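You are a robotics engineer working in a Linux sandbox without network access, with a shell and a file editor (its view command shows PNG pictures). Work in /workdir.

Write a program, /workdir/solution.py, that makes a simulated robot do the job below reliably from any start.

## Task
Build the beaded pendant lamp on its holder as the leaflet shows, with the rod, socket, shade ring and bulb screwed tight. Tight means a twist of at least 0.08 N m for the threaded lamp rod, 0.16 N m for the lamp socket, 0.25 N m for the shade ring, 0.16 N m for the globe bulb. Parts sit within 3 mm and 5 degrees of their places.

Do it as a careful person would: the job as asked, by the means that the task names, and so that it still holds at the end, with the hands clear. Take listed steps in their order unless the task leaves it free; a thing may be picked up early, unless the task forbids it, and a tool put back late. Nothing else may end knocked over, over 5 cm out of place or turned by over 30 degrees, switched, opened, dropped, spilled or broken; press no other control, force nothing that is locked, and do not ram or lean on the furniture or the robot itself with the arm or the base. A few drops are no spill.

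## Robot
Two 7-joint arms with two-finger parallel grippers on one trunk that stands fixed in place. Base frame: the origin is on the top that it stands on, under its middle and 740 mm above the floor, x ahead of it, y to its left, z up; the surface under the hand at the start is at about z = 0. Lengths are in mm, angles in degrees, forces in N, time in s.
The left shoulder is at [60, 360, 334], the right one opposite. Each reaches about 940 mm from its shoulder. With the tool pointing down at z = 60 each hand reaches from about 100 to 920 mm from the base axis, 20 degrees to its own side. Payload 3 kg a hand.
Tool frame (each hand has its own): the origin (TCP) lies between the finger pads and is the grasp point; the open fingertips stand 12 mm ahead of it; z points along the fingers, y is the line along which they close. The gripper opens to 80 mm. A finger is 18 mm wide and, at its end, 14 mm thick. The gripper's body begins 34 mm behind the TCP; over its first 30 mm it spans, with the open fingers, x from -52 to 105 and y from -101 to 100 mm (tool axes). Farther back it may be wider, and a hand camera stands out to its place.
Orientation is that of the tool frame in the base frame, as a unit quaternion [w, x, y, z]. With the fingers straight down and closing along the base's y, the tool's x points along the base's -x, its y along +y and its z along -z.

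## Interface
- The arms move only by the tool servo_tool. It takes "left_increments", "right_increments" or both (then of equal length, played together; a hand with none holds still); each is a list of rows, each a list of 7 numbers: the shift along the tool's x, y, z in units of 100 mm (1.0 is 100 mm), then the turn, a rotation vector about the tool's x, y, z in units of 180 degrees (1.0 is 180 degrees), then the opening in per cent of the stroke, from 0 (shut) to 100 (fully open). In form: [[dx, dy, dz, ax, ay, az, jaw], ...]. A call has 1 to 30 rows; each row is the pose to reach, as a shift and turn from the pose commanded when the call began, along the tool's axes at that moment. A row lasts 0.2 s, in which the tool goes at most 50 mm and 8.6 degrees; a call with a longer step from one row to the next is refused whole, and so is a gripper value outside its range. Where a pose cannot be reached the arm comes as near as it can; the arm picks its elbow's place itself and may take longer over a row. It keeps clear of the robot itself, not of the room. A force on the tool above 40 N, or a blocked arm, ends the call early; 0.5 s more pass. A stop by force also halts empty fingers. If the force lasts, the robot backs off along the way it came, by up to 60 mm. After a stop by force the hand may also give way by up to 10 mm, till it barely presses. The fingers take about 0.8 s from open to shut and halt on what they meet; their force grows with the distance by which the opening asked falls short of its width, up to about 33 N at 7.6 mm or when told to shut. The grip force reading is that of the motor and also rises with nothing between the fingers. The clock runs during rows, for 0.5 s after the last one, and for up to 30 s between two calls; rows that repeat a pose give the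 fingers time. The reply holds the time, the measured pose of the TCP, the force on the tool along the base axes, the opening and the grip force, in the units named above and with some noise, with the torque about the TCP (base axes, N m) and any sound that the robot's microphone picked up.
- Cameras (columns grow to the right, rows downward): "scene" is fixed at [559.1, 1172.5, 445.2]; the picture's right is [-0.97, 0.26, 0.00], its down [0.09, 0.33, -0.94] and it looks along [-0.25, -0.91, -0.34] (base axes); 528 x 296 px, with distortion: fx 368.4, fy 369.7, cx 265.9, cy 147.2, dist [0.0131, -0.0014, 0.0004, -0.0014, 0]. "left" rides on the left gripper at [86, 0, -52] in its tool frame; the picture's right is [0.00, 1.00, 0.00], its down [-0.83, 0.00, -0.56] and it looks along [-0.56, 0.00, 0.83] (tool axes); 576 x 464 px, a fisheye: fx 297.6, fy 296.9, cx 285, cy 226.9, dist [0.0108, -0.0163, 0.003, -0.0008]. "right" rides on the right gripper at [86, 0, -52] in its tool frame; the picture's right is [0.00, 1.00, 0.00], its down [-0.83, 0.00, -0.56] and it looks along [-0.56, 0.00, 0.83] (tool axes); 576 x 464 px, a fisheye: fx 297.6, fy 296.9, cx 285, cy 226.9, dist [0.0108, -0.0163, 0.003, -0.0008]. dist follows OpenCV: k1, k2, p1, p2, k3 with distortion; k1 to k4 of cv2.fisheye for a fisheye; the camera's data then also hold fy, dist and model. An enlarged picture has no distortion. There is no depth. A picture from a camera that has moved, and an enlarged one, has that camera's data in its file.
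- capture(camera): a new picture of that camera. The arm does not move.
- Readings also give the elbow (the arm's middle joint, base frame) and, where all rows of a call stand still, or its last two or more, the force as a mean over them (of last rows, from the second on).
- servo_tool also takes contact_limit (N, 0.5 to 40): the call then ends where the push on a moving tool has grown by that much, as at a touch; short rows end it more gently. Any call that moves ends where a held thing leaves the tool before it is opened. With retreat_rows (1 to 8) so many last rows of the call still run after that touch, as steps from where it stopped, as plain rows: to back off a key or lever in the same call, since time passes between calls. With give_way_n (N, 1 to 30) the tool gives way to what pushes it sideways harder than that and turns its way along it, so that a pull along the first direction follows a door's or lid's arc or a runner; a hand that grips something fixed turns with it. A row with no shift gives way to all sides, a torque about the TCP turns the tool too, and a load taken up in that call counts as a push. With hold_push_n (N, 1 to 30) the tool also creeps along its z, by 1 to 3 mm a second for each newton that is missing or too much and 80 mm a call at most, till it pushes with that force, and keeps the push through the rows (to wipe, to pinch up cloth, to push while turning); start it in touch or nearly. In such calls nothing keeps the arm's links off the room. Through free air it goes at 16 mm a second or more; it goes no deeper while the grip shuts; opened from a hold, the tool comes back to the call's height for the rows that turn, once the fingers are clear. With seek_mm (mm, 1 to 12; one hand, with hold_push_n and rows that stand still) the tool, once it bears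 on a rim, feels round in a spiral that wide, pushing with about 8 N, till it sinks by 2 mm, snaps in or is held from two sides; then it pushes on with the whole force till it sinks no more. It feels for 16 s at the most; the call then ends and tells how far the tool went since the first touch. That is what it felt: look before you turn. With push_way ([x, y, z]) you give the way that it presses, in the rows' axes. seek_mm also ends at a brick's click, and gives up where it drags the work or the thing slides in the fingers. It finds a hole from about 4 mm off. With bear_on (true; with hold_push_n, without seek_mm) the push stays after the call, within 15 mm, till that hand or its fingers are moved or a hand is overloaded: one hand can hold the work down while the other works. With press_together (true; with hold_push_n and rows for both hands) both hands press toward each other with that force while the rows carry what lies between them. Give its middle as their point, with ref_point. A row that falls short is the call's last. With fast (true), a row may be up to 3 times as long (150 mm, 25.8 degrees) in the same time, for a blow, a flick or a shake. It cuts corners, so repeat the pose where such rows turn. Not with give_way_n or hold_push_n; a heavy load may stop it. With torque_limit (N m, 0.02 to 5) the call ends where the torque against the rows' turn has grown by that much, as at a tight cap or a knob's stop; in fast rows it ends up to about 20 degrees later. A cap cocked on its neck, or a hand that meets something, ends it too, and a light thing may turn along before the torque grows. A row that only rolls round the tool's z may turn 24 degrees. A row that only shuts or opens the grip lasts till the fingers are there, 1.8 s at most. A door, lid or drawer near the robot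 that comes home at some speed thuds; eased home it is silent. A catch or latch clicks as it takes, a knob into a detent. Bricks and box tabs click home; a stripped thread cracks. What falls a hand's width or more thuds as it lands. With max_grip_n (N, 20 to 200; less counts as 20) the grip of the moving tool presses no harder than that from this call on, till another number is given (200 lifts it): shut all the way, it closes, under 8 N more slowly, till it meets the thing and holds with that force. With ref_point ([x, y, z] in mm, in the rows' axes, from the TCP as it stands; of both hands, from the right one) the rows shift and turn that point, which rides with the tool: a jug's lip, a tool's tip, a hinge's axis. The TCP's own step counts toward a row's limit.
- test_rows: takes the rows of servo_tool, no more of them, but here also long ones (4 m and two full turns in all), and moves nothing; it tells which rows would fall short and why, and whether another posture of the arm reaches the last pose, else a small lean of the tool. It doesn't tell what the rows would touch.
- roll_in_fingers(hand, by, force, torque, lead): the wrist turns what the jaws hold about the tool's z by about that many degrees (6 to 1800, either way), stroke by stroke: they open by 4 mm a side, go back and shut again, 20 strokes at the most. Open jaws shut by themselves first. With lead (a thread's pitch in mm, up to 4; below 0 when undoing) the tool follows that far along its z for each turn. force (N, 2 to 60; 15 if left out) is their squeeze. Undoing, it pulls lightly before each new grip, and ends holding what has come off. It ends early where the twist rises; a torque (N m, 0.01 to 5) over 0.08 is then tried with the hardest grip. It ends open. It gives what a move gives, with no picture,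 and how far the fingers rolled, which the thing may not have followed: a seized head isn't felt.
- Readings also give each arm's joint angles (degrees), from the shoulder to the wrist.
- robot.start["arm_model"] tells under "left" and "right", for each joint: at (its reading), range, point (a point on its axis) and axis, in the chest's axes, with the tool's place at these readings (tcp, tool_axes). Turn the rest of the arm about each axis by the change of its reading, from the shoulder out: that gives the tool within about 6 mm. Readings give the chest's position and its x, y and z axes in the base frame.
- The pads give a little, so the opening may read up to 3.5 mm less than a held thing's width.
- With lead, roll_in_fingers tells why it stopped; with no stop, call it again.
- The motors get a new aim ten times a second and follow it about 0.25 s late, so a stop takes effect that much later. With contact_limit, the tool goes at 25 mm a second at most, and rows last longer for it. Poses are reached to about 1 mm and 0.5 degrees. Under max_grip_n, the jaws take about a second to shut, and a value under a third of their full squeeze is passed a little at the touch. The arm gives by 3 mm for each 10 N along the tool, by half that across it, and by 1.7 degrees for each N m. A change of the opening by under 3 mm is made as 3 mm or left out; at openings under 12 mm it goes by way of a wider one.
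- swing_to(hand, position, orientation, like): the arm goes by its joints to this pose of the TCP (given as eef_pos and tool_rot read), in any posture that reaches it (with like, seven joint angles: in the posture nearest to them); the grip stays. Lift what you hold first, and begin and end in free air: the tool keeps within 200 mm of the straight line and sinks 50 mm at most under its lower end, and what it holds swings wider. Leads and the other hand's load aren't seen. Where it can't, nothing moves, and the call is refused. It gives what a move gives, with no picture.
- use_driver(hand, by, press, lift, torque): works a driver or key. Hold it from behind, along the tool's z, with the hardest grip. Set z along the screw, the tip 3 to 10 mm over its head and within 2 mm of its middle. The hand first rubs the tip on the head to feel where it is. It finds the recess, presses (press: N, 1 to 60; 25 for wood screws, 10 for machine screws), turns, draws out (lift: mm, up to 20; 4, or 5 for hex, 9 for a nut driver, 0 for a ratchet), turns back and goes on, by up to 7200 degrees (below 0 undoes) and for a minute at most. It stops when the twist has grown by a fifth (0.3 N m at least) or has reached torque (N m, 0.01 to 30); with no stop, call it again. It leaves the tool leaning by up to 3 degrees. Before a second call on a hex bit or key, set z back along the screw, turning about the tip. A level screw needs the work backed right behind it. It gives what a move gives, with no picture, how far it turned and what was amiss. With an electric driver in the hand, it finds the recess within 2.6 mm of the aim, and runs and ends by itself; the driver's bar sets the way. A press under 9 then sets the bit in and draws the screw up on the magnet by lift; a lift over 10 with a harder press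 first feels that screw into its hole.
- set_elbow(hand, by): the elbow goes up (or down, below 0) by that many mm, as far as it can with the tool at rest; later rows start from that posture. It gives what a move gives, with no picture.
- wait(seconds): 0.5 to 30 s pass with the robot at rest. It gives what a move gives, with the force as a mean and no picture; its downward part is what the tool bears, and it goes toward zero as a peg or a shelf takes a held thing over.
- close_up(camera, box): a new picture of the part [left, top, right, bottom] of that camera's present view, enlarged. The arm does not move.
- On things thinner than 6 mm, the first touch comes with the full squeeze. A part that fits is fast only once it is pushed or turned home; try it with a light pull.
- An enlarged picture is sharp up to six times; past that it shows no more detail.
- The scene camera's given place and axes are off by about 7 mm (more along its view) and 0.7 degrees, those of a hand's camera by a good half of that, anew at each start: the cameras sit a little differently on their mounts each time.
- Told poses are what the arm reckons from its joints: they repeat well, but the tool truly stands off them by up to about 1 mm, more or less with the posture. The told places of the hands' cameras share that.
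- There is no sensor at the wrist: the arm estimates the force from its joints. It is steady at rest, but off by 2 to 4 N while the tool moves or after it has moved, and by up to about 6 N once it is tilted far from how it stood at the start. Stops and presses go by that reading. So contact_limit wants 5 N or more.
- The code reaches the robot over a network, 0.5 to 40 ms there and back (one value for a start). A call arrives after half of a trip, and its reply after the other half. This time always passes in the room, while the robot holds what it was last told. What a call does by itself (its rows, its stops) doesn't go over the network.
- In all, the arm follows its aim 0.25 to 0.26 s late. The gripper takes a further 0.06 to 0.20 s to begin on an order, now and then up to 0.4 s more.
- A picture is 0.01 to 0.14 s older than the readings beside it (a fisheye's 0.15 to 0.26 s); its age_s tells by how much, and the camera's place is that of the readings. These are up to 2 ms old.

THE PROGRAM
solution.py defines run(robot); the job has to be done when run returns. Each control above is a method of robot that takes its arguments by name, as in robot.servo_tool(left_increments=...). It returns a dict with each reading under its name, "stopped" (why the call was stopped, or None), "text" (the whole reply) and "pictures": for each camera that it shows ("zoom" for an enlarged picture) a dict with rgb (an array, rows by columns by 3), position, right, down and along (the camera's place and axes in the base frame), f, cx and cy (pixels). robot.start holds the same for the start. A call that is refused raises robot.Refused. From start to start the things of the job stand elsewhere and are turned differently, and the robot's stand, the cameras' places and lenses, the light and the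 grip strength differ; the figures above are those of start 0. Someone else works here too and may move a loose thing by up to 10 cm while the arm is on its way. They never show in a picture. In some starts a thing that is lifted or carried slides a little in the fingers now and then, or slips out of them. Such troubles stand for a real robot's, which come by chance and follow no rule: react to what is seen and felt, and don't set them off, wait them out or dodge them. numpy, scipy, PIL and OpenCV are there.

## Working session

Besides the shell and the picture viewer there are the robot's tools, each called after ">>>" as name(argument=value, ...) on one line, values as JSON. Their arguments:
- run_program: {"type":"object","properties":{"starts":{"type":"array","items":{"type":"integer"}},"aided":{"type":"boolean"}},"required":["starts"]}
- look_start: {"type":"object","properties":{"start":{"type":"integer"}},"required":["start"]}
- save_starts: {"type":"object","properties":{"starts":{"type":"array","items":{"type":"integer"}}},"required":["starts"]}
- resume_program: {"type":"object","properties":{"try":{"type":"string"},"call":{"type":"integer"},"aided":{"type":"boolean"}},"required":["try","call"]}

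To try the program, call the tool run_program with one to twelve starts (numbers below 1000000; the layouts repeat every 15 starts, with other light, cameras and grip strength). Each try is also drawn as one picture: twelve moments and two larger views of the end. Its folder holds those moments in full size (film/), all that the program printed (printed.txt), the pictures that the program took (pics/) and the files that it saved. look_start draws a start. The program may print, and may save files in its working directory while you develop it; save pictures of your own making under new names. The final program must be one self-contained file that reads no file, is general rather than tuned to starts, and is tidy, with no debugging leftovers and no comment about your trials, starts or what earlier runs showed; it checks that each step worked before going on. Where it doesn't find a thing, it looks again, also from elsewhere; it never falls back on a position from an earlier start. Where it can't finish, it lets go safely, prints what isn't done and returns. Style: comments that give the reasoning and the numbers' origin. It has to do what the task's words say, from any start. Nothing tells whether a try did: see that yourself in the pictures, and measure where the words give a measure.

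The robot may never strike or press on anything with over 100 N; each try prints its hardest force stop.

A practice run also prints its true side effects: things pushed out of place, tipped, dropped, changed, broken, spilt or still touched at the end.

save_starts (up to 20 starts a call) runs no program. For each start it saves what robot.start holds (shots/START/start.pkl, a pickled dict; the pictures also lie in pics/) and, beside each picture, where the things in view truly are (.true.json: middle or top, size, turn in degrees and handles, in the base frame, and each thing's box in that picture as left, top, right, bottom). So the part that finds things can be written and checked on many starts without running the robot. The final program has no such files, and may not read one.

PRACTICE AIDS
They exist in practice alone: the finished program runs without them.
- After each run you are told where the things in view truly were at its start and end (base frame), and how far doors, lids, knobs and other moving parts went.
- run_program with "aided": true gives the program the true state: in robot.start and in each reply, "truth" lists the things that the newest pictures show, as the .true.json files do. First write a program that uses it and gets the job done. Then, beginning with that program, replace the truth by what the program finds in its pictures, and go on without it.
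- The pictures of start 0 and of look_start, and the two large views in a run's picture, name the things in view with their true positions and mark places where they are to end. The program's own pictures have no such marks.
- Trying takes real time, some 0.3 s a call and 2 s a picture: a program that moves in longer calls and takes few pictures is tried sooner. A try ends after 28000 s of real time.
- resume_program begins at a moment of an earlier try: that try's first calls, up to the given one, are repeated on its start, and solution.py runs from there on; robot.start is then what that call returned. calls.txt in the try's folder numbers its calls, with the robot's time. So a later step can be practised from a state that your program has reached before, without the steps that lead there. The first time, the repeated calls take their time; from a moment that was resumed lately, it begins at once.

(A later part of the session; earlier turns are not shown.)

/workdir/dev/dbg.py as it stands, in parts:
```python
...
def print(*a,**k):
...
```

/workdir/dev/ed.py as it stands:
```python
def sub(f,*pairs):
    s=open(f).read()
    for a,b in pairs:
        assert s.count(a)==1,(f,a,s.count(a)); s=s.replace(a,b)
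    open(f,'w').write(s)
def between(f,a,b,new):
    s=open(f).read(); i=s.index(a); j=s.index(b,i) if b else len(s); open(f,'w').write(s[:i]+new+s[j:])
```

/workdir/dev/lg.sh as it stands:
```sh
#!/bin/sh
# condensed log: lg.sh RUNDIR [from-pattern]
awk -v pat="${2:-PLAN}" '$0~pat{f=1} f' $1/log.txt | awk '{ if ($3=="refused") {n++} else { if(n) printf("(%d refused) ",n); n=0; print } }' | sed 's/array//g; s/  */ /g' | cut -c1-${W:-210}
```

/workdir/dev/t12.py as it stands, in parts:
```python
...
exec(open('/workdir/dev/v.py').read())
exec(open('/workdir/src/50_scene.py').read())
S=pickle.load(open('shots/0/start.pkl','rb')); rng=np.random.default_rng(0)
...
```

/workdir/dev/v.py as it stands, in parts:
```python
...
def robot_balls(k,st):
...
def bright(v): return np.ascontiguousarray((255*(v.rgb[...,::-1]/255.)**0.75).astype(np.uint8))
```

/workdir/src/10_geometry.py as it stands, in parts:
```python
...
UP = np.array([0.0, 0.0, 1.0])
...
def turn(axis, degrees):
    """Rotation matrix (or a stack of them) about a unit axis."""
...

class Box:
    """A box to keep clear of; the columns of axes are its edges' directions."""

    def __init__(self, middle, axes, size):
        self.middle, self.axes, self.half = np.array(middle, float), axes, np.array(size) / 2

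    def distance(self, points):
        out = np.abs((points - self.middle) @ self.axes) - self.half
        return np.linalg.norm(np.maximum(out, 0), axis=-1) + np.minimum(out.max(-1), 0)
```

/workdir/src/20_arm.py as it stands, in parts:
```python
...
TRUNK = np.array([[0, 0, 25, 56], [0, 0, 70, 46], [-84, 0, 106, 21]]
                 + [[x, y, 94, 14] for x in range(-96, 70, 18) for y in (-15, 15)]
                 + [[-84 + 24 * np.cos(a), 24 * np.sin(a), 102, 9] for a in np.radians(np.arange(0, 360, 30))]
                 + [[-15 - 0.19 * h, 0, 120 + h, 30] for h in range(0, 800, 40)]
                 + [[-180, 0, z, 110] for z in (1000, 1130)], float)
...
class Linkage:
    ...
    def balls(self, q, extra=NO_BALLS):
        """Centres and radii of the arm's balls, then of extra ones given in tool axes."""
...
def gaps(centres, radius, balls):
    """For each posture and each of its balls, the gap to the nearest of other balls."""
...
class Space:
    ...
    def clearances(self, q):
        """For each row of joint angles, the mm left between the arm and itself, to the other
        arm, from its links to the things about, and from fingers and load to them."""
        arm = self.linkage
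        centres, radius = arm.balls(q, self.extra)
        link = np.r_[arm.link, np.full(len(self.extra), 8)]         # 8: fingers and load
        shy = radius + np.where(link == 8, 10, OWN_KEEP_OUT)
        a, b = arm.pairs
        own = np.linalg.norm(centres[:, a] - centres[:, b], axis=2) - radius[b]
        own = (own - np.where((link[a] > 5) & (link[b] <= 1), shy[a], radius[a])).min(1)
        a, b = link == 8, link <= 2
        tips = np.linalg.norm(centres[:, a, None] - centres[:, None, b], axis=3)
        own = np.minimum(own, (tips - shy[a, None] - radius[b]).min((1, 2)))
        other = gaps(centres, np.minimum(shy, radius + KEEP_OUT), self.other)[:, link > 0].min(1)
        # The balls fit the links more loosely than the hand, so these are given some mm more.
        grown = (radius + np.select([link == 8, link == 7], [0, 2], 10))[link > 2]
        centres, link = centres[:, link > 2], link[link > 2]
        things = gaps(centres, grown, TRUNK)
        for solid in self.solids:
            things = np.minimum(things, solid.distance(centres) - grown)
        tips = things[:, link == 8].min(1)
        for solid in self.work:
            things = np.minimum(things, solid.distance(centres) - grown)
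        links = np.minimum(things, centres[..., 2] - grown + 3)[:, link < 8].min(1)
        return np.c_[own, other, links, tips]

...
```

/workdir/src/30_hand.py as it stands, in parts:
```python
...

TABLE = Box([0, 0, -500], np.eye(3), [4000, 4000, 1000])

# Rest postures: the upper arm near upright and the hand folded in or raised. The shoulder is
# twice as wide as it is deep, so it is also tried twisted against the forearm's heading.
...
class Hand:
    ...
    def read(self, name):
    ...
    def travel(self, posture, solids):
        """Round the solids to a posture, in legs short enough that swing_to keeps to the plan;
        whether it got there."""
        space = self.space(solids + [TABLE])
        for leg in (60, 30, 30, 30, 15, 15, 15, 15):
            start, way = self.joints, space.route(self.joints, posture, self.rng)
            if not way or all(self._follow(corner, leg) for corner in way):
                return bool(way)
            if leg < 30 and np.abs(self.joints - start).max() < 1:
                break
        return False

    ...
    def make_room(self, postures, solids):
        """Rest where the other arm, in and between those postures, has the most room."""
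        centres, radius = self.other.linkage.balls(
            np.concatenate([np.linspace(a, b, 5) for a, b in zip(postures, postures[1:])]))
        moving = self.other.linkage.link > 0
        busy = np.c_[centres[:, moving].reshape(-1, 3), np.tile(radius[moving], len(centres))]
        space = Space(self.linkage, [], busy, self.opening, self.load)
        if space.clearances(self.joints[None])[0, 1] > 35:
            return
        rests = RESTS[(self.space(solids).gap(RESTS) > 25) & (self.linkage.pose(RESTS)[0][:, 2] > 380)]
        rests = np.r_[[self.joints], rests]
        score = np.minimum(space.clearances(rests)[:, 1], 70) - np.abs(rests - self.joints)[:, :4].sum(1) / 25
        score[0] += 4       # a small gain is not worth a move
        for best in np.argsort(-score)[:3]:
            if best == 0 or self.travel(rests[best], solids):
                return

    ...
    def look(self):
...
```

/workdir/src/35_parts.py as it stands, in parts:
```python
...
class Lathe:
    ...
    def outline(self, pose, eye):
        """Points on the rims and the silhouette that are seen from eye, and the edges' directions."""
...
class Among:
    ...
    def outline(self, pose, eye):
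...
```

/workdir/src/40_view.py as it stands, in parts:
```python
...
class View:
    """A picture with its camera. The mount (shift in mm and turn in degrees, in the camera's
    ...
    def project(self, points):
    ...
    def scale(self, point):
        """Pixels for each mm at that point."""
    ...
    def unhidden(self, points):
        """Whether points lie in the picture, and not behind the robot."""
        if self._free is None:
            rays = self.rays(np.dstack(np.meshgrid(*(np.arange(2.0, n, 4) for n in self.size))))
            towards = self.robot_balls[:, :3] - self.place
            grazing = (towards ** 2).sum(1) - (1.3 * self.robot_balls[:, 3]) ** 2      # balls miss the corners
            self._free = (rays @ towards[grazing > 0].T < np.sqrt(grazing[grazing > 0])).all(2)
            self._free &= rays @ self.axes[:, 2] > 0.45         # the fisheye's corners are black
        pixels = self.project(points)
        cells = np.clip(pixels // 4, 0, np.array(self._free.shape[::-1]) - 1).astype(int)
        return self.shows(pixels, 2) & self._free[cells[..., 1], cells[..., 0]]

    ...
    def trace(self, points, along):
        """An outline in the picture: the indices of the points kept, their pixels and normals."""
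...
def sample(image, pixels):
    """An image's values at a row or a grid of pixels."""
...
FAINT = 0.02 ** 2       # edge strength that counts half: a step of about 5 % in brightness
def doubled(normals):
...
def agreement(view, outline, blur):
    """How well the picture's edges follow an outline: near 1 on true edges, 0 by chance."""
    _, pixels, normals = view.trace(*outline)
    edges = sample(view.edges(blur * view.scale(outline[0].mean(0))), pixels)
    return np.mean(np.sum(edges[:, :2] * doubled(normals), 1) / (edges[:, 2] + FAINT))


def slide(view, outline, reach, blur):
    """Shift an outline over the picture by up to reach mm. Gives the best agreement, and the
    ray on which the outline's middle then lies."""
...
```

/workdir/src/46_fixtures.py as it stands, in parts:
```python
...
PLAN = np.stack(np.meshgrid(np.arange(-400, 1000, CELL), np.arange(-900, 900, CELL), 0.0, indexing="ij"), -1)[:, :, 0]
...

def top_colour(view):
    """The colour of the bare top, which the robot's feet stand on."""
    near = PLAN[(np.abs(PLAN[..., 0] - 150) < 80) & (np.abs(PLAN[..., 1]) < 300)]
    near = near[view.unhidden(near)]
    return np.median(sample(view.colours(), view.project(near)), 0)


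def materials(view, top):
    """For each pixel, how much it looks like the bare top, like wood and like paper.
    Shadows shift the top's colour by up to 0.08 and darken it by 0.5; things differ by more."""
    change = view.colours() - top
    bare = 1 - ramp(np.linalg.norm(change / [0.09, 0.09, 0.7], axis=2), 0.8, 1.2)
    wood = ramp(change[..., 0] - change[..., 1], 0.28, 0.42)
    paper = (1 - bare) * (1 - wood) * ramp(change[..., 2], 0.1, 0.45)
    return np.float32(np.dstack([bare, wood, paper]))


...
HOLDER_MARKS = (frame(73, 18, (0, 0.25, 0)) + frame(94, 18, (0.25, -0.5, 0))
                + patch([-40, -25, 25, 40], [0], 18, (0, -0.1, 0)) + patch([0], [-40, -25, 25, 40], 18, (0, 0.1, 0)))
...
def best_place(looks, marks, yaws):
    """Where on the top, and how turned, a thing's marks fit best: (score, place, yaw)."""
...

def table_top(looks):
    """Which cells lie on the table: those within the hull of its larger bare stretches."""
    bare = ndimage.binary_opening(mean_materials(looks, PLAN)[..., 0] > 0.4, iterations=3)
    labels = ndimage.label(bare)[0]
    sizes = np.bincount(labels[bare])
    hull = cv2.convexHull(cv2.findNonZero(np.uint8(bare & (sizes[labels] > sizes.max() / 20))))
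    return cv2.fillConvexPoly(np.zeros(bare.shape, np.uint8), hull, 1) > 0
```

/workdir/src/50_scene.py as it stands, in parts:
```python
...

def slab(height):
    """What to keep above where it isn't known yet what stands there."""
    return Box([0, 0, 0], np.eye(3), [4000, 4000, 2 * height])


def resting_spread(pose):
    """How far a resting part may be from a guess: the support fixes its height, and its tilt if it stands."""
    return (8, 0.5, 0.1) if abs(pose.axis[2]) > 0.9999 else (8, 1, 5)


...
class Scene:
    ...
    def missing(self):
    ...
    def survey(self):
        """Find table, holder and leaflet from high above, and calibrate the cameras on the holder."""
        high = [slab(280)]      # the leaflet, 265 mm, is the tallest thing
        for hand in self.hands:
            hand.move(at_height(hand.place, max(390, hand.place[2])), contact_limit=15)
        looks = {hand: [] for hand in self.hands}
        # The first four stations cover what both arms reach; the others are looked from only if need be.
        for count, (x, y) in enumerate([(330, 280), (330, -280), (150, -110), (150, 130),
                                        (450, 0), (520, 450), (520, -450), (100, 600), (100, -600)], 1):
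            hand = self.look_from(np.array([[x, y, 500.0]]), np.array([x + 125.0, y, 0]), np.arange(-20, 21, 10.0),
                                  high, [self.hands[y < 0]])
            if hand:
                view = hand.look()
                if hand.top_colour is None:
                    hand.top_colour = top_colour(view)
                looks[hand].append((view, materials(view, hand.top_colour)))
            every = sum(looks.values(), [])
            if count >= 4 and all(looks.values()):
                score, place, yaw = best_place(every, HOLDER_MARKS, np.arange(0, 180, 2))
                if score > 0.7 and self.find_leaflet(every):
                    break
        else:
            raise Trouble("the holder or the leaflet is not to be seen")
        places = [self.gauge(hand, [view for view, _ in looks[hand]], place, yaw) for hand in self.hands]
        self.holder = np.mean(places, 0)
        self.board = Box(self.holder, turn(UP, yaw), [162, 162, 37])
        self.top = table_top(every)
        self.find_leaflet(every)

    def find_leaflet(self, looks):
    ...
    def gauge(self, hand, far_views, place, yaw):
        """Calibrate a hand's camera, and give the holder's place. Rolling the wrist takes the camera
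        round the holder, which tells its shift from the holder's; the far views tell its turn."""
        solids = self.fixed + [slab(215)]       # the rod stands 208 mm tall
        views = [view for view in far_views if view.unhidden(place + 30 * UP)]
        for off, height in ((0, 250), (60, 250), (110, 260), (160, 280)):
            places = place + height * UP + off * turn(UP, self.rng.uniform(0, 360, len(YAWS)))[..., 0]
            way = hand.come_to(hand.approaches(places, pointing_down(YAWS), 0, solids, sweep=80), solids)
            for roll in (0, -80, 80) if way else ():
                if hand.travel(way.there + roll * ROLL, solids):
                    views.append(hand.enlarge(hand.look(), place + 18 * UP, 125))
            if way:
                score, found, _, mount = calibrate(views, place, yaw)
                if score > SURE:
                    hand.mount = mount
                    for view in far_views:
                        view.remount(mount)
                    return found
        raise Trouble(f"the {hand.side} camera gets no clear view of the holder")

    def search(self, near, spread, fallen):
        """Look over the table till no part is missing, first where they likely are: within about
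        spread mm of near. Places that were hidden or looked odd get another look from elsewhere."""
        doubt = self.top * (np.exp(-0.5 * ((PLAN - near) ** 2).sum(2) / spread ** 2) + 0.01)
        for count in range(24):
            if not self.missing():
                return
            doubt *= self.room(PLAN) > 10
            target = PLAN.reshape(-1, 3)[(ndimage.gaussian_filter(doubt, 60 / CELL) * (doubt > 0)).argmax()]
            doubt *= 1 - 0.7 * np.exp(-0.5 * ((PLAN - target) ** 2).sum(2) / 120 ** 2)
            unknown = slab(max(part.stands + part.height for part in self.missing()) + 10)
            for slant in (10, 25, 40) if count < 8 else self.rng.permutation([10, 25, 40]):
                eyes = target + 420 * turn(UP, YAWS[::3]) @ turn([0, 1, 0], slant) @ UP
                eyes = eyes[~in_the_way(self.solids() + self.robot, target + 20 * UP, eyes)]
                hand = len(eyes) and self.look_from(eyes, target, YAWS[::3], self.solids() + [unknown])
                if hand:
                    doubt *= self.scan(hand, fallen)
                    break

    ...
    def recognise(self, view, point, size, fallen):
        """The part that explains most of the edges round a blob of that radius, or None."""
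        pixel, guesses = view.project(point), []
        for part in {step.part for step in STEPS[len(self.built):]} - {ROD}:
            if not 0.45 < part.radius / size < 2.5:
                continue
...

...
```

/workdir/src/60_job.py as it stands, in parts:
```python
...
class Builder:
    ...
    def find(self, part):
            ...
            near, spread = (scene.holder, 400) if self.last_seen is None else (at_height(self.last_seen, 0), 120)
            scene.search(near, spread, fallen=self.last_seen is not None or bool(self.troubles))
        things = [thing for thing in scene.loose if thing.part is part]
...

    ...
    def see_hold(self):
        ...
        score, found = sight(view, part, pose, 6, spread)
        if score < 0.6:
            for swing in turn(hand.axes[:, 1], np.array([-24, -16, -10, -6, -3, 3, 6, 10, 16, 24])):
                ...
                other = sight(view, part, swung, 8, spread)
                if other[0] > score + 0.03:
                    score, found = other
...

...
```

```bash
cd /workdir && cat > /tmp/e.py <<'E'
exec(open('dev/ed.py').read())
sub('src/10_geometry.py',('''class Box:
''','''class Slab:
    """Everything under a height: the table, or things on it that haven't been found yet."""

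    def __init__(self, height):
        self.height = height

    def distance(self, points):
        return points[..., 2] - self.height


class Box:
'''))
sub('src/20_arm.py',('''        grown = (radius + np.select([link == 8, link == 7], [0, 2], 10))[link > 2]
        centres, link = centres[:, link > 2], link[link > 2]
        things = gaps(centres, grown, TRUNK)
        for solid in self.solids:
            things = np.minimum(things, solid.distance(centres) - grown)
''','''        grown = (radius + np.select([link == 8, link == 7], [0, 2], 10))[link > 0]
        centres, link = centres[:, link > 0], link[link > 0]
        things = gaps(centres, grown, TRUNK)
        for solid in self.solids:
            counts = link > (2 if isinstance(solid, Slab) else 0)       # the shoulder cannot rise out of a slab
            things = np.minimum(things, np.where(counts, solid.distance(centres) - grown, np.inf))
'''))
sub('src/30_hand.py',('''TABLE = Box([0, 0, -500], np.eye(3), [4000, 4000, 1000])

''',''),('solids + [TABLE]','solids + [Slab(0)]'),
('''        centres, radius = self.other.linkage.balls(
            np.concatenate([np.linspace(a, b, 5) for a, b in zip(postures, postures[1:])]))
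        moving = self.other.linkage.link > 0
''','''        centres, radius = self.other.linkage.balls(
            np.concatenate([np.linspace(a, b, 5) for a, b in zip(postures, postures[1:])]), self.other.load)
        moving = np.r_[self.other.linkage.link > 0, np.full(len(self.other.load), True)]
'''))
sub('src/40_view.py',('''    """How well the picture's edges follow an outline: near 1 on true edges, 0 by chance."""
    _, pixels, normals = view.trace(*outline)
    edges = sample(view.edges(blur * view.scale(outline[0].mean(0))), pixels)
    return np.mean(np.sum(edges[:, :2] * doubled(normals), 1) / (edges[:, 2] + FAINT))
''','''    """How well the picture's edges follow an outline: near 1 on true edges, 0 by chance.
    Edges that all run one way, such as the table's, make no more than 0.35."""
    _, pixels, normals = view.trace(*outline)
    edges = sample(view.edges(blur * view.scale(outline[0].mean(0))), pixels)
    agree = np.sum(edges[:, :2] * doubled(normals), 1) / (edges[:, 2] + FAINT)
    facing = (normals @ turn(UP, np.arange(0, 180, 15.0))[:, :2, 0].T) ** 2
    return min(agree.mean(), (agree @ facing / facing.sum(0)).min() + 0.35)
'''))
between('src/46_fixtures.py','def top_colour','def materials','''def top_colour(views):
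    """The colour of the bare top: the commonest one between the robot's feet."""
    near = PLAN[(np.abs(PLAN[..., 0] - 90) < 140) & (np.abs(PLAN[..., 1]) < 300)][::5]
    colours = np.concatenate([sample(view.colours(), view.project(near))[view.unhidden(near)] for view in views])
    alike = np.linalg.norm(colours[::10, None, :2] - colours[:, :2], axis=2) < 0.04
    return np.median(colours[alike[alike.sum(1).argmax()]], 0)


''')
between('src/50_scene.py','def slab(','def resting_spread','')
sub('src/50_scene.py',('slab(280)','Slab(280)'),('slab(215)','Slab(215)'),('slab(max','Slab(max'),
('''        looks = {hand: [] for hand in self.hands}
''','''        views = {hand: [] for hand in self.hands}
'''),
('''            if hand:
                view = hand.look()
                if hand.top_colour is None:
                    hand.top_colour = top_colour(view)
                looks[hand].append((view, materials(view, hand.top_colour)))
            every = sum(looks.values(), [])
            if count >= 4 and all(looks.values()):
                score, place, yaw = best_place(every, HOLDER_MARKS, np.arange(0, 180, 2))
                if score > 0.7 and self.find_leaflet(every):
                    break
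''','''            if hand:
                views[hand].append(hand.look())
                hand.top_colour = top_colour(views[hand])
            if count >= 4 and all(views.values()):
                looks = [(view, materials(view, hand.top_colour)) for hand in self.hands for view in views[hand]]
                score, place, yaw = best_place(looks, HOLDER_MARKS, np.arange(0, 180, 2))
                if score > 0.7 and self.find_leaflet(looks):
                    break
'''),
('[view for view, _ in looks[hand]]','views[hand]'),
('''table_top(every)
        self.find_leaflet(every)''','''table_top(looks)
        self.find_leaflet(looks)'''),
('''    def search(self, near, spread, fallen):
        """Look over the table till no part is missing, first where they likely are: within about
        spread mm of near. Places that were hidden or looked odd get another look from elsewhere."""''',
'''    def search(self, wanted, near, spread, fallen):
        """Look over the table for the wanted part and whatever else is missing, first within about
        spread mm of near. Places that were hidden or looked odd get another look from elsewhere."""'''),
('''            if not self.missing():
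                return
''','''            if not self.missing() or count >= 10 and wanted not in self.missing():
                return
'''),
('if not 0.45 < part.radius / size < 2.5:','if not 0.45 * size < part.radius < 1.3 * size + 25:'))
sub('src/60_job.py',('scene.search(near,','scene.search(part, near,'),('other[0] > score + 0.03','other[0] > score + 0.06'),('if score < 0.6:','if score < 0.55:'))
E
python /tmp/e.py && ./mk.sh && cat > dev/t16.py <<'E'
exec(open('dev/v.py').read())
for k in range(15):
    D=survey(k)
    if k==0: print(type(D), D.keys() if isinstance(D,dict) else (len(D), D[0].keys()))
    break
E
python dev/t16.py; ls dev; ls shots | head -30 | tr '\n' ' '
```

```text
<class 'list'> (5, dict_keys(['side', 'full', 'truth', 'st', 'zooms']))
base.py
dbg.py
e1.py
e10.py
e11.py
e12.py
e13.py
e14.py
e15.py
e16.py
e17.py
e18.py
e19.py
e2.py
e20.py
e21.py
e22.py
e3.py
e30.py
e31.py
e32.py
e4.py
e5.py
e6.py
e7.py
e8.py
e9.py
ed.py
kin.py
lay.py
lg.sh
m1.py
m10.py
m11.py
m12.py
m13.py
m14.py
m15.py
m2.py
m3.py
m4.py
m5.py
m6.py
m7.py
m8.py
m9.py
mos.py
p1.py
t1.py
t10.py
t11.py
t12.py
t13.py
t14.py
t15.py
t16.py
t2.py
t3.py
t4.py
t5.py
t6.py
t7.py
t8.py
t9.py
v.py
0 1 10 11 12 13 14 2 3 4 5 6 7 8 9 
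```

```bash
cd /workdir && cat > dev/t16.py <<'E'
exec(open('dev/v.py').read())
for k in range(15):
    try: D=survey(k)
    except Exception as e: continue
    out=[]
    for side in('left','right'):
        vs=[View(d['full'],np.zeros(6),robot_balls(k,d['st'])) for d in D if d['side']==side]
        out+= [top_colour(vs[:1]),top_colour(vs)]
    print(k,*out)
E
python dev/t16.py
```

```text
0 [-0.02 -0.17  4.17] [-0.02 -0.16  4.31] [-0.08 -0.12  4.49] [-0.09 -0.12  4.51]
1 [-0.05 -0.16  4.33] [-0.05 -0.16  4.32] [-0.06 -0.15  4.35] [-0.06 -0.15  4.44]
2 [-0.07 -0.13  4.48] [-0.07 -0.14  4.45] [-0.1  -0.12  4.26] [-0.11 -0.12  4.33]
3 [-0.09 -0.13  4.37] [-0.09 -0.12  4.42] [-0.08 -0.11  4.3 ] [-0.08 -0.11  4.37]
4 [-0.07 -0.15  4.29] [-0.08 -0.14  4.39] [-0.03 -0.19  4.33] [-0.03 -0.19  4.28]
5 [-0.07 -0.13  4.48] [-0.06 -0.13  4.36] [-0.08 -0.12  4.27] [-0.08 -0.12  4.34]Traceback (most recent call last):
  File "/workdir/dev/t16.py", line 8, in <module>
    out+= [top_colour(vs[:1]),top_colour(vs)]
           ~~~~~~~~~~^^^^^^^^
  File "<string>", line 989, in top_colour
ValueError: attempt to get argmax of an empty sequence
```

>>> run_program(starts=[15,18,26,16], aided=true)

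```text
start 15: the program ran to its end; ended at 2250 s after 1668 calls; force stops 0; side effects: none; picture: runs/035_start15/film.png
truly, at the start (base frame, mm): pendant canopy middle [624.0, 490.0, 20.0], turned -132.0 degrees; brass collar middle [211.0, 384.0, 6.0], turned -171.0 degrees; large ribbed bead middle [474.0, 384.0, 21.0], turned -141.0 degrees; brass collar middle [374.0, 446.0, 6.0], turned -138.0 degrees; medium ribbed bead middle [546.0, 576.0, 18.0], turned -115.0 degrees; brass collar middle [368.0, 314.0, 6.0], turned -148.0 degrees; small ribbed bead middle [346.0, 549.0, 14.0], turned -106.0 degrees; socket cup middle [89.0, 144.0, 7.0], turned -164.0 degrees; drum shade middle [185.0, 1.0, 20.0], turned -142.0 degrees; threaded lamp rod middle [61.0, -81.0, 111.0], turned -135.0 degrees; globe bulb middle [20.0, -122.0, 44.0], turned -135.0 degrees; leaflet middle [471.0, 152.0, 133.0], turned -136.0 degrees
truly, at the end (base frame, mm): pendant canopy middle [202.0, 244.0, 38.0], turned -169.0 degrees; brass collar middle [202.0, 244.0, 64.0], turned 77.0 degrees; large ribbed bead middle [202.0, 243.0, 91.0], turned 95.0 degrees; brass collar middle [202.0, 244.0, 165.0], turned -174.0 degrees; medium ribbed bead middle [201.0, 245.0, 142.0], turned -151.0 degrees; brass collar middle [201.0, 244.0, 118.0], turned -139.0 degrees; small ribbed bead middle [202.0, 245.0, 185.0], turned -172.0 degrees; socket cup middle [201.0, 244.0, 206.0], turned -122.0 degrees; drum shade middle [201.0, 245.0, 239.0], turned 77.0 degrees; lamp socket middle [202.0, 244.0, 228.0], turned -10.0 degrees; shade ring middle [-110.0, -3.0, 7.0], turned -135.0 degrees; globe bulb middle [20.0, -122.0, 44.0], turned -135.0 degrees
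medium bead: it is no longer where it was
shade ring: it is nowhere to be seen
shade ring: it is nowhere to be seen
shade ring: it is nowhere to be seen
shade ring: it is nowhere to be seen
shade ring: it is nowhere to be seen
Not done: shade ring, bulb
clock 2250 calls 1662 real 2116 cpu 428

start 18: the program ran to its end; ended at 610 s after 344 calls; force stops 0; side effects: none; picture: runs/035_start18/film.png
truly, at the start (base frame, mm): pendant canopy middle [612.0, 450.0, 20.0], turned -130.0 degrees; brass collar middle [308.0, 220.0, 6.0], turned -110.0 degrees; large ribbed bead middle [409.0, 556.0, 21.0], turned -164.0 degrees; brass collar middle [260.0, 323.0, 6.0], turned -122.0 degrees; medium ribbed bead middle [524.0, 612.0, 18.0], turned -165.0 degrees; brass collar middle [299.0, 302.0, 6.0], turned -134.0 degrees; small ribbed bead middle [335.0, 484.0, 14.0], turned -173.0 degrees; socket cup middle [77.0, 116.0, 7.0], turned -144.0 degrees; drum shade middle [171.0, -19.0, 20.0], turned -137.0 degrees; threaded lamp rod middle [61.0, -81.0, 111.0], turned -135.0 degrees; globe bulb middle [20.0, -122.0, 44.0], turned -135.0 degrees; leaflet middle [450.0, 168.0, 133.0], turned -136.0 degrees
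truly, at the end (base frame, mm): pendant canopy middle [201.0, 244.0, 38.0], turned 176.0 degrees; brass collar middle [308.0, 220.0, 6.0], turned -110.0 degrees; large ribbed bead middle [201.0, 244.0, 91.0], turned 130.0 degrees; brass collar middle [202.0, 244.0, 64.0], turned 136.0 degrees; medium ribbed bead middle [524.0, 612.0, 18.0], turned -165.0 degrees; brass collar middle [299.0, 302.0, 6.0], turned -134.0 degrees; small ribbed bead middle [335.0, 484.0, 14.0], turned -173.0 degrees; socket cup middle [77.0, 116.0, 7.0], turned -144.0 degrees; drum shade middle [171.0, -19.0, 20.0], turned -137.0 degrees; threaded lamp rod middle [202.0, 244.0, 119.0], turned -165.0 degrees; lamp socket middle [29.0, 198.0, 24.0], turned -168.0 degrees; shade ring middle [-55.0, 82.0, 7.0], turned -103.0 degrees; globe bulb middle [20.0, -122.0, 44.0], turned -135.0 degrees
collar: neither hand reaches it
collar: neither hand reaches it
collar: neither hand reaches it
collar: neither hand reaches it
collar: neither hand reaches it
Not done: collar, medium bead, collar, small bead, socket cup, socket, shade, shade ring, bulb
clock 610 calls 344 real 543 cpu 129

start 26: the program ran to its end; ended at 1168 s after 741 calls; force stops 0; side effects: none; picture: runs/035_start26/film.png
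truly, at the start (base frame, mm): pendant canopy middle [433.0, 344.0, 20.0], turned -95.0 degrees; brass collar middle [196.0, 55.0, 6.0], turned -89.0 degrees; large ribbed bead middle [187.0, 126.0, 21.0], turned -108.0 degrees; brass collar middle [281.0, 102.0, 6.0], turned -87.0 degrees; medium ribbed bead middle [265.0, 361.0, 18.0], turned -85.0 degrees; brass collar middle [340.0, 78.0, 6.0], turned -98.0 degrees; small ribbed bead middle [201.0, 309.0, 14.0], turned -72.0 degrees; socket cup middle [167.0, -215.0, 7.0], turned -97.0 degrees; drum shade middle [466.0, -287.0, 20.0], turned -109.0 degrees; threaded lamp rod middle [400.0, -414.0, 111.0], turned -90.0 degrees; lamp socket middle [222.0, -307.0, 24.0], turned -124.0 degrees; shade ring middle [326.0, -313.0, 7.0], turned -57.0 degrees; globe bulb middle [400.0, -472.0, 44.0], turned -90.0 degrees; leaflet middle [545.0, 50.0, 133.0], turned -92.0 degrees
truly, at the end (base frame, mm): pendant canopy middle [270.0, -85.0, 38.0], turned -142.0 degrees; drum shade middle [270.0, -86.0, 239.0], turned -175.0 degrees; lamp socket middle [270.0, -85.0, 228.0], turned -122.0 degrees; shade ring middle [270.0, -85.0, 229.0], turned -68.0 degrees; globe bulb middle [270.0, -85.0, 268.0], turned 160.0 degrees; leaflet middle [545.0, 50.0, 133.0], turned -92.0 degrees
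The lamp is built.
clock 1168 calls 739 real 992 cpu 81

start 16: the program crashed; ended at 20 s after 14 calls; force stops 0; side effects: none; picture: runs/035_start16/film.png
truly, at the start (base frame, mm): pendant canopy middle [388.0, 480.0, 20.0], turned -80.0 degrees; brass collar middle [212.0, 157.0, 6.0], turned -63.0 degrees; large ribbed bead middle [356.0, 319.0, 21.0], turned -107.0 degrees; brass collar middle [220.0, 243.0, 6.0], turned -52.0 degrees; medium ribbed bead middle [212.0, 497.0, 18.0], turned -79.0 degrees; brass collar middle [296.0, 185.0, 6.0], turned -113.0 degrees; small ribbed bead middle [220.0, 385.0, 14.0], turned -76.0 degrees; socket cup middle [251.0, -178.0, 7.0], turned -102.0 degrees; drum shade middle [441.0, -191.0, 20.0], turned -90.0 degrees; threaded lamp rod middle [400.0, -314.0, 111.0], turned -90.0 degrees; lamp socket middle [325.0, -139.0, 24.0], turned -95.0 degrees; shade ring middle [290.0, -330.0, 7.0], turned -113.0 degrees; globe bulb middle [400.0, -372.0, 44.0], turned -90.0 degrees; leaflet middle [567.0, 123.0, 133.0], turned -89.0 degrees
truly, at the end (base frame, mm): pendant canopy middle [388.0, 480.0, 20.0], turned -80.0 degrees; brass collar middle [212.0, 157.0, 6.0], turned -63.0 degrees; large ribbed bead middle [356.0, 319.0, 21.0], turned -107.0 degrees; brass collar middle [220.0, 243.0, 6.0], turned -52.0 degrees; medium ribbed bead middle [212.0, 497.0, 18.0], turned -79.0 degrees; brass collar middle [296.0, 185.0, 6.0], turned -113.0 degrees; small ribbed bead middle [220.0, 385.0, 14.0], turned -76.0 degrees; socket cup middle [251.0, -178.0, 7.0], turned -102.0 degrees; drum shade middle [441.0, -191.0, 20.0], turned -90.0 degrees; threaded lamp rod middle [400.0, -314.0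, 111.0], turned -90.0 degrees; lamp socket middle [325.0, -139.0, 24.0], turned -95.0 degrees; shade ring middle [290.0, -330.0, 7.0], turned -113.0 degrees; globe bulb middle [400.0, -372.0, 44.0], turned -90.0 degrees; leaflet middle [567.0, 123.0, 133.0], turned -89.0 degrees
clock 20 calls 14 real 14 cpu 1
Traceback (most recent call last):
  File "solution.py", line 1750, in run
    try: _run(_Robot(robot))
         ~~~~^^^^^^^^^^^^^^^
  File "solution.py", line 1689, in run
    builder.build()
    ~~~~~~~~~~~~~^^
  File "solution.py", line 1329, in build
    self.advance(step)
    ~~~~~~~~~~~~^^^^^^
  File "solution.py", line 1343, in advance
    scene.survey()
    ~~~~~~~~~~~~^^
  File "solution.py", line 1156, in survey
    hand.top_colour = top_colour(views[hand])
                      ~~~~~~~~~~^^^^^^^^^^^^^
  File "solution.py", line 989, in top_colour
    return np.median(colours[alike[alike.sum(1).argmax()]], 0)
                                   ~~~~~~~~~~~~~~~~~~~^^
ValueError: attempt to get argmax of an empty sequence
```

```bash
cd /workdir && cat > /tmp/e.py <<'E'
exec(open('dev/ed.py').read())
sub('src/40_view.py',('''            towards = self.robot_balls[:, :3] - self.place
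            grazing = (towards ** 2).sum(1) - (1.3 * self.robot_balls[:, 3]) ** 2      # balls miss the corners
            self._free = (rays @ towards[grazing > 0].T < np.sqrt(grazing[grazing > 0])).all(2)
''','''            towards = self.robot_balls[:, :3] - self.place
            grazing = (towards ** 2).sum(1) - (1.3 * self.robot_balls[:, 3]) ** 2      # balls miss the corners
            ahead = grazing > 25 ** 2                           # not the camera's own housing
            self._free = (rays @ towards[ahead].T < np.sqrt(grazing[ahead])).all(2)
'''))
E
cat > dev/t17.py <<'E'
exec(open('dev/v.py').read())
D=survey(6); ims=[]
for d in D[:2]:
    v=View(d['full'],np.zeros(6),robot_balls(6,d['st'])); v.unhidden(np.zeros((1,3))); im=bright(v); m=cv2.resize(np.uint8(v._free),tuple(v.size),interpolation=0); im[m==0,2]=255; ims.append(im)
cv2.imwrite(sys.argv[1],np.hstack(ims))
E
python dev/t17.py tmp/b.png; python /tmp/e.py; python dev/t17.py tmp/c.png; python -c "
import cv2,numpy as np; cv2.imwrite('tmp/a.png',cv2.resize(np.vstack([cv2.imread('tmp/b.png'),cv2.imread('tmp/c.png')]),None,fx=.7,fy=.7))"; python dev/t16.py;  dev/lg.sh runs/035_start18 "PLAN collar" | grep -v "sight" | head -30; dev/lg.sh runs/035_start15 . | grep "blob" | awk '{gsub(/[\[\]]/," "); if (($4+100)^2+($5)^2<60^2) print}' | head -20
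```

```text
0 [-0.02 -0.17  4.19] [-0.02 -0.17  4.31] [-0.09 -0.12  4.52] [-0.09 -0.12  4.51]
1 [-0.04 -0.17  4.25] [-0.04 -0.17  4.29] [-0.06 -0.15  4.37] [-0.06 -0.15  4.4 ]
2 [-0.06 -0.14  4.42] [-0.07 -0.14  4.43] [-0.11 -0.12  4.38] [-0.11 -0.12  4.39]
3 [-0.09 -0.13  4.37] [-0.09 -0.12  4.42] [-0.08 -0.11  4.34] [-0.08 -0.11  4.37]
4 [-0.07 -0.15  4.29] [-0.07 -0.15  4.4 ] [-0.03 -0.19  4.36] [-0.03 -0.19  4.34]
5 [-0.06 -0.13  4.44] [-0.06 -0.13  4.36] [-0.08 -0.12  4.32] [-0.08 -0.12  4.34]
6 [-0.09 -0.12  4.34] [-0.09 -0.12  4.33] [-0.06 -0.13  4.36] [-0.06 -0.13  4.37]
7 [-0.09 -0.12  4.35] [-0.1  -0.11  4.39] [-0.14 -0.11  4.34] [-0.14 -0.11  4.38]
8 [-0.08 -0.13  4.18] [-0.08 -0.12  4.27] [-0.04 -0.13  4.37] [-0.05 -0.13  4.36]
9 [-0.08 -0.11  4.25] [-0.08 -0.11  4.38] [-0.06 -0.13  4.45] [-0.07 -0.13  4.43]
10 [-0.07 -0.15  4.33] [-0.07 -0.15  4.42] [-0.03 -0.18  4.14] [-0.03 -0.18  4.19]
11 [-0.06 -0.15  4.44] [-0.07 -0.14  4.59] [-0.1  -0.13  4.31] [-0.1  -0.13  4.3 ]
12 [-0.03 -0.15  4.35] [-0.04 -0.15  4.44] [-0.1 -0.1  4.3] [-0.1  -0.1   4.34]
13 [-0.02 -0.19  4.46] [-0.02 -0.19  4.48] [-0.08 -0.12  4.53] [-0.08 -0.12  4.47]
14 [-0.09 -0.11  4.28] [-0.09 -0.11  4.34] [-0.14 -0.08  4.35] [-0.14 -0.08  4.39]
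[251 431s] PLAN collar [261. 323. -0.2] left (40, True)
[256 448s] come_to left (61, ([261. , 322.9, 16.3]), ([-105., -45., 117., 160., 75., 76., -21.])) 
[268 462s] come_to left (32, ([201.6, 243.6, 190. ]), ([-19., -73., 79., 163., 40., 97., -60.])) 
[277 466s] hold [-10.8 -0.6 11.2] [0.643, -0.005, -0.766] w 22.8
[281 472s] let go at [202.1 242.8 174.6]
[282 474s] servo_tool left [201.9, 244.0, 190.1] w 32.7 F [0.3, -0.4, -0.1] ['heard: thud'] 
[286 476s] PLAN large bead [410. 556.2 -0. ] left (40, True)
[293 489s] come_to left (26, ([410. , 556.2, 22. ]), ([-19., 33., -11., 124., 10., 64., -3.])) 
[307 504s] come_to left (32, ([201.4, 243.5, 190. ]), ([ 10., -27., 28., 166., 13., 80., -6.])) 
[318 511s] hold [-14.4 -0.9 15.9] [0.642, -0.002, -0.767] w 49.8
[322 518s] let go at [201.2 242.7 168.8]
[323 520s] servo_tool left [201.1, 244.0, 190.2] w 59.7 F [0.9, 0.0, -0.2] ['heard: thud'] 
[327 523s] PLAN collar [309.3 220.5 -0.2] None (0, False)
[327 523s] PRINT collar: neither hand reaches it
[330 540s] PLAN collar [309.3 220.5 -0.2] None (0, False)
[330 540s] PRINT collar: neither hand reaches it
[333 557s] PLAN collar [309.3 220.5 -0.2] None (0, False)
[333 557s] PRINT collar: neither hand reaches it
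[336 574s] PLAN collar [309.3 220.5 -0.2] None (0, False)
[336 574s] PRINT collar: neither hand reaches it
[339 591s] PLAN collar [309.3 220.5 -0.2] None (0, False)
[339 591s] PRINT collar: neither hand reaches it
[344 610s] PRINT Not done: collar, medium bead, collar, small bead, socket cup, socket, shade, shade ring, bulb
```

View /workdir/tmp/a.png

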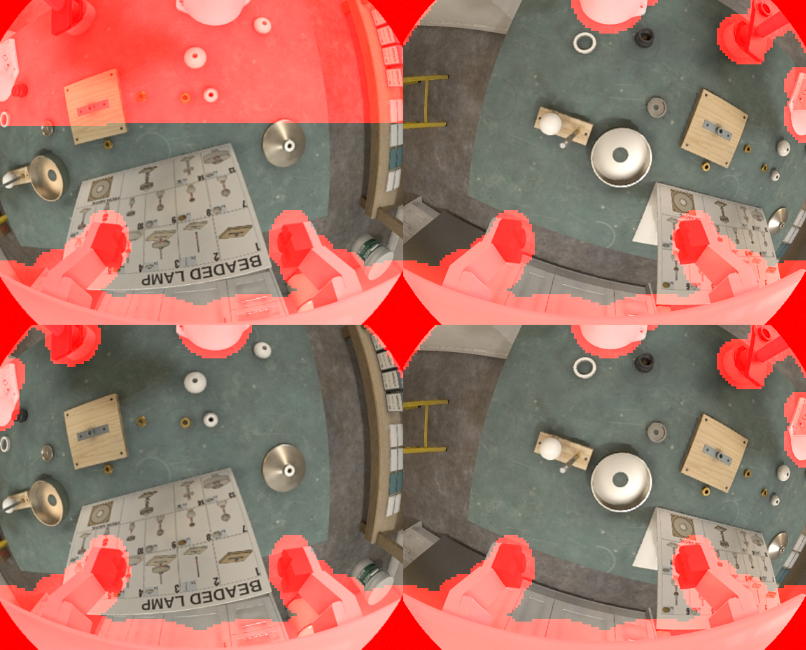

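```bash
cd /workdir && cat dev/t12.py; cat dev/lay.py; python dev/lay.py | head -20 | cut -c1-260
```

```text
# offline: can the ring under the flange be hooked?
exec(open('/workdir/dev/v.py').read())
exec(open('/workdir/src/50_scene.py').read())
S=pickle.load(open('shots/0/start.pkl','rb')); rng=np.random.default_rng(0)
class Rb: start=S
hands=[Hand(Rb,dict(S),s,rng) for s in('left','right')]; hands[0].other,hands[1].other=hands[1],hands[0]
ring=Thing(RING,Pose(np.array([-110,-3,0.]),UP)); solids=[Thing(SOCKET,Pose(np.array([-69,126,0.]),UP)),Box([35,-105,13],turn(UP,45),[134,56,26]),Thing(BULB,Pose(np.array([20,-122,6.]),UP))]
for h in hands:
  for lean in (-20,-25,-28,-31):
    for side in (-1,1):
      for lat in (47,52):
        axes=pointing_down(YAWS,lean); out=-unit(axes[:,:,2]*[1,1,0])
        tip=ring.pose.foot+3*out+(4+9*np.sin(np.radians(-lean)))*UP
        places=tip-12*axes[:,:,2]-side*lat*axes[:,:,1]
        w=h.approaches(places,axes,-40*axes[:,:,2],solids,[ring],80)
        if w:
            sp=Space(h.linkage,solids,h.other.stem(),80,NO_BALLS,[ring])
            print(h.side,lean,side,lat,round(w[0].cost),w[0].place,round(np.degrees(np.arctan2(*w[0].axes[1::-1,0]))),sp.clearances(w[0].there[None]),w[0].there.round())
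import json,glob,numpy as np
def layout(k):
    T={}
    for f in sorted(glob.glob(f'shots/{k}/pics/*.true.json')):
        for t in json.load(open(f))['things']:
            L=T.setdefault(t['name'],[])
            if not any(np.hypot(*(np.array(t['centre'])-u['centre'])[:2])<3 for u in L): L.append(t)
    return T
if __name__=='__main__':
  for k in range(15):
    T=layout(k)
    print(k,' '.join(f"{n.split()[0][:3]+n.split()[-1][:3]}"+''.join(f"({t['centre'][0]:.0f},{t['centre'][1]:.0f})" for t in T[n]) for n in sorted(T)), T.get('leaflet',[{}])[0].get('yaw'))
0 bracol(211,384)(374,446)(368,314) drusha(185,1) globul(20,-122) larbea(474,384) lealea(471,152) medbea(546,576) pencan(624,490) smabea(346,549) soccup(89,144) thrrod(61,-81) -136.0
1 bracol(212,157)(220,243)(296,186) drusha(441,-190) globul(400,-372) lamsoc(325,-138) larbea(356,319) lealea(567,124) medbea(211,497) pencan(388,480) sharin(290,-330) smabea(220,385) soccup(251,-178) thrrod(400,-314) -89.0
2 bracol(147,89)(264,168)(216,107) drusha(390,-215) globul(400,-372) lamsoc(374,-95) larbea(198,276) lealea(584,148) medbea(234,468) pencan(379,464) sharin(201,-320) smabea(369,314) soccup(271,-172) thrrod(400,-314) -89.0
3 bracol(308,220)(260,323)(299,302) drusha(171,-19) globul(20,-122) larbea(409,556) lealea(450,168) medbea(524,612) pencan(612,450) smabea(335,484) soccup(77,116) thrrod(61,-81) -136.0
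4 bracol(128,122)(182,105)(352,196) drusha(398,-195) globul(400,-372) lamsoc(185,-190) larbea(218,306) lealea(559,133) medbea(144,473) pencan(444,448) sharin(276,-357) smabea(273,430) soccup(272,-114) thrrod(400,-314) -98.0
5 bracol(235,108)(285,157)(233,168) drusha(398,-201) globul(400,-372) lamsoc(169,-163) larbea(283,342) lealea(535,141) pencan(393,479) sharin(237,-363) smabea(278,432) soccup(162,-40) thrrod(400,-314) -80.0
6 bracol(274,145)(299,248)(370,31) drusha(422,-198) globul(400,-372) lamsoc(138,-246) larbea(212,287) lealea(536,133) medbea(148,461) pencan(447,471) sharin(196,-372) smabea(303,306) soccup(283,-159) thrrod(400,-314) -85.0
7 bracol(374,110)(201,218)(292,176) drusha(495,-150) globul(400,-372) lamsoc(352,-185) larbea(190,285) lealea(584,212) medbea(360,348) pencan(403,477) sharin(191,-234) smabea(244,397) soccup(234,-152) thrrod(400,-314) -89.0
8 bracol(328,110)(169,217)(274,162) drusha(470,-167) globul(400,-372) lamsoc(169,-139) larbea(195,322) lealea(538,141) medbea(200,427) pencan(442,457) sharin(199,-375) smabea(286,354) soccup(240,-156) thrrod(400,-314) -92.0
9 bracol(178,47)(368,218)(227,153) drusha(394,-215) globul(400,-372) lamsoc(195,-253) larbea(243,312) lealea(550,158) medbea(251,483) pencan(419,460) sharin(269,-360) smabea(360,309) soccup(143,-83) thrrod(400,-314) -93.0
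10 bracol(382,125)(209,250)(272,208) drusha(471,-159) globul(400,-372) lamsoc(264,-225) larbea(218,329) lealea(570,149) medbea(264,463) pencan(416,483) sharin(274,-317) smabea(378,303) soccup(207,-105) thrrod(400,-314) -89.0
11 bracol(196,55)(281,102)(340,78) drusha(466,-287) globul(400,-472) larbea(187,126) lealea(545,50) medbea(265,361) pencan(433,344) sharin(326,-313) smabea(201,309) thrrod(400,-414) -92.0
12 bracol(282,119)(237,263)(341,137) drusha(444,-183) globul(400,-372) lamsoc(164,-218) larbea(364,314) lealea(532,144) medbea(286,511) pencan(466,463) sharin(290,-301) smabea(314,406) soccup(308,-144) thrrod(400,-314) -94.0
13 bracol(369,45)(280,111)(365,99) drusha(485,-155) globul(400,-372) lamsoc(347,-213) larbea(317,320) lealea(564,159) medbea(179,451) pencan(461,463) sharin(230,-287) smabea(400,319) soccup(168,-124) thrrod(400,-314) -93.0
14 bracol(129,93)(176,255)(241,124) drusha(464,-178) globul(400,-372) lamsoc(326,-216) larbea(282,322) lealea(542,132) pencan(410,456) sharin(313,-286) smabea(288,434) soccup(245,-157) thrrod(400,-314) -95.0
```

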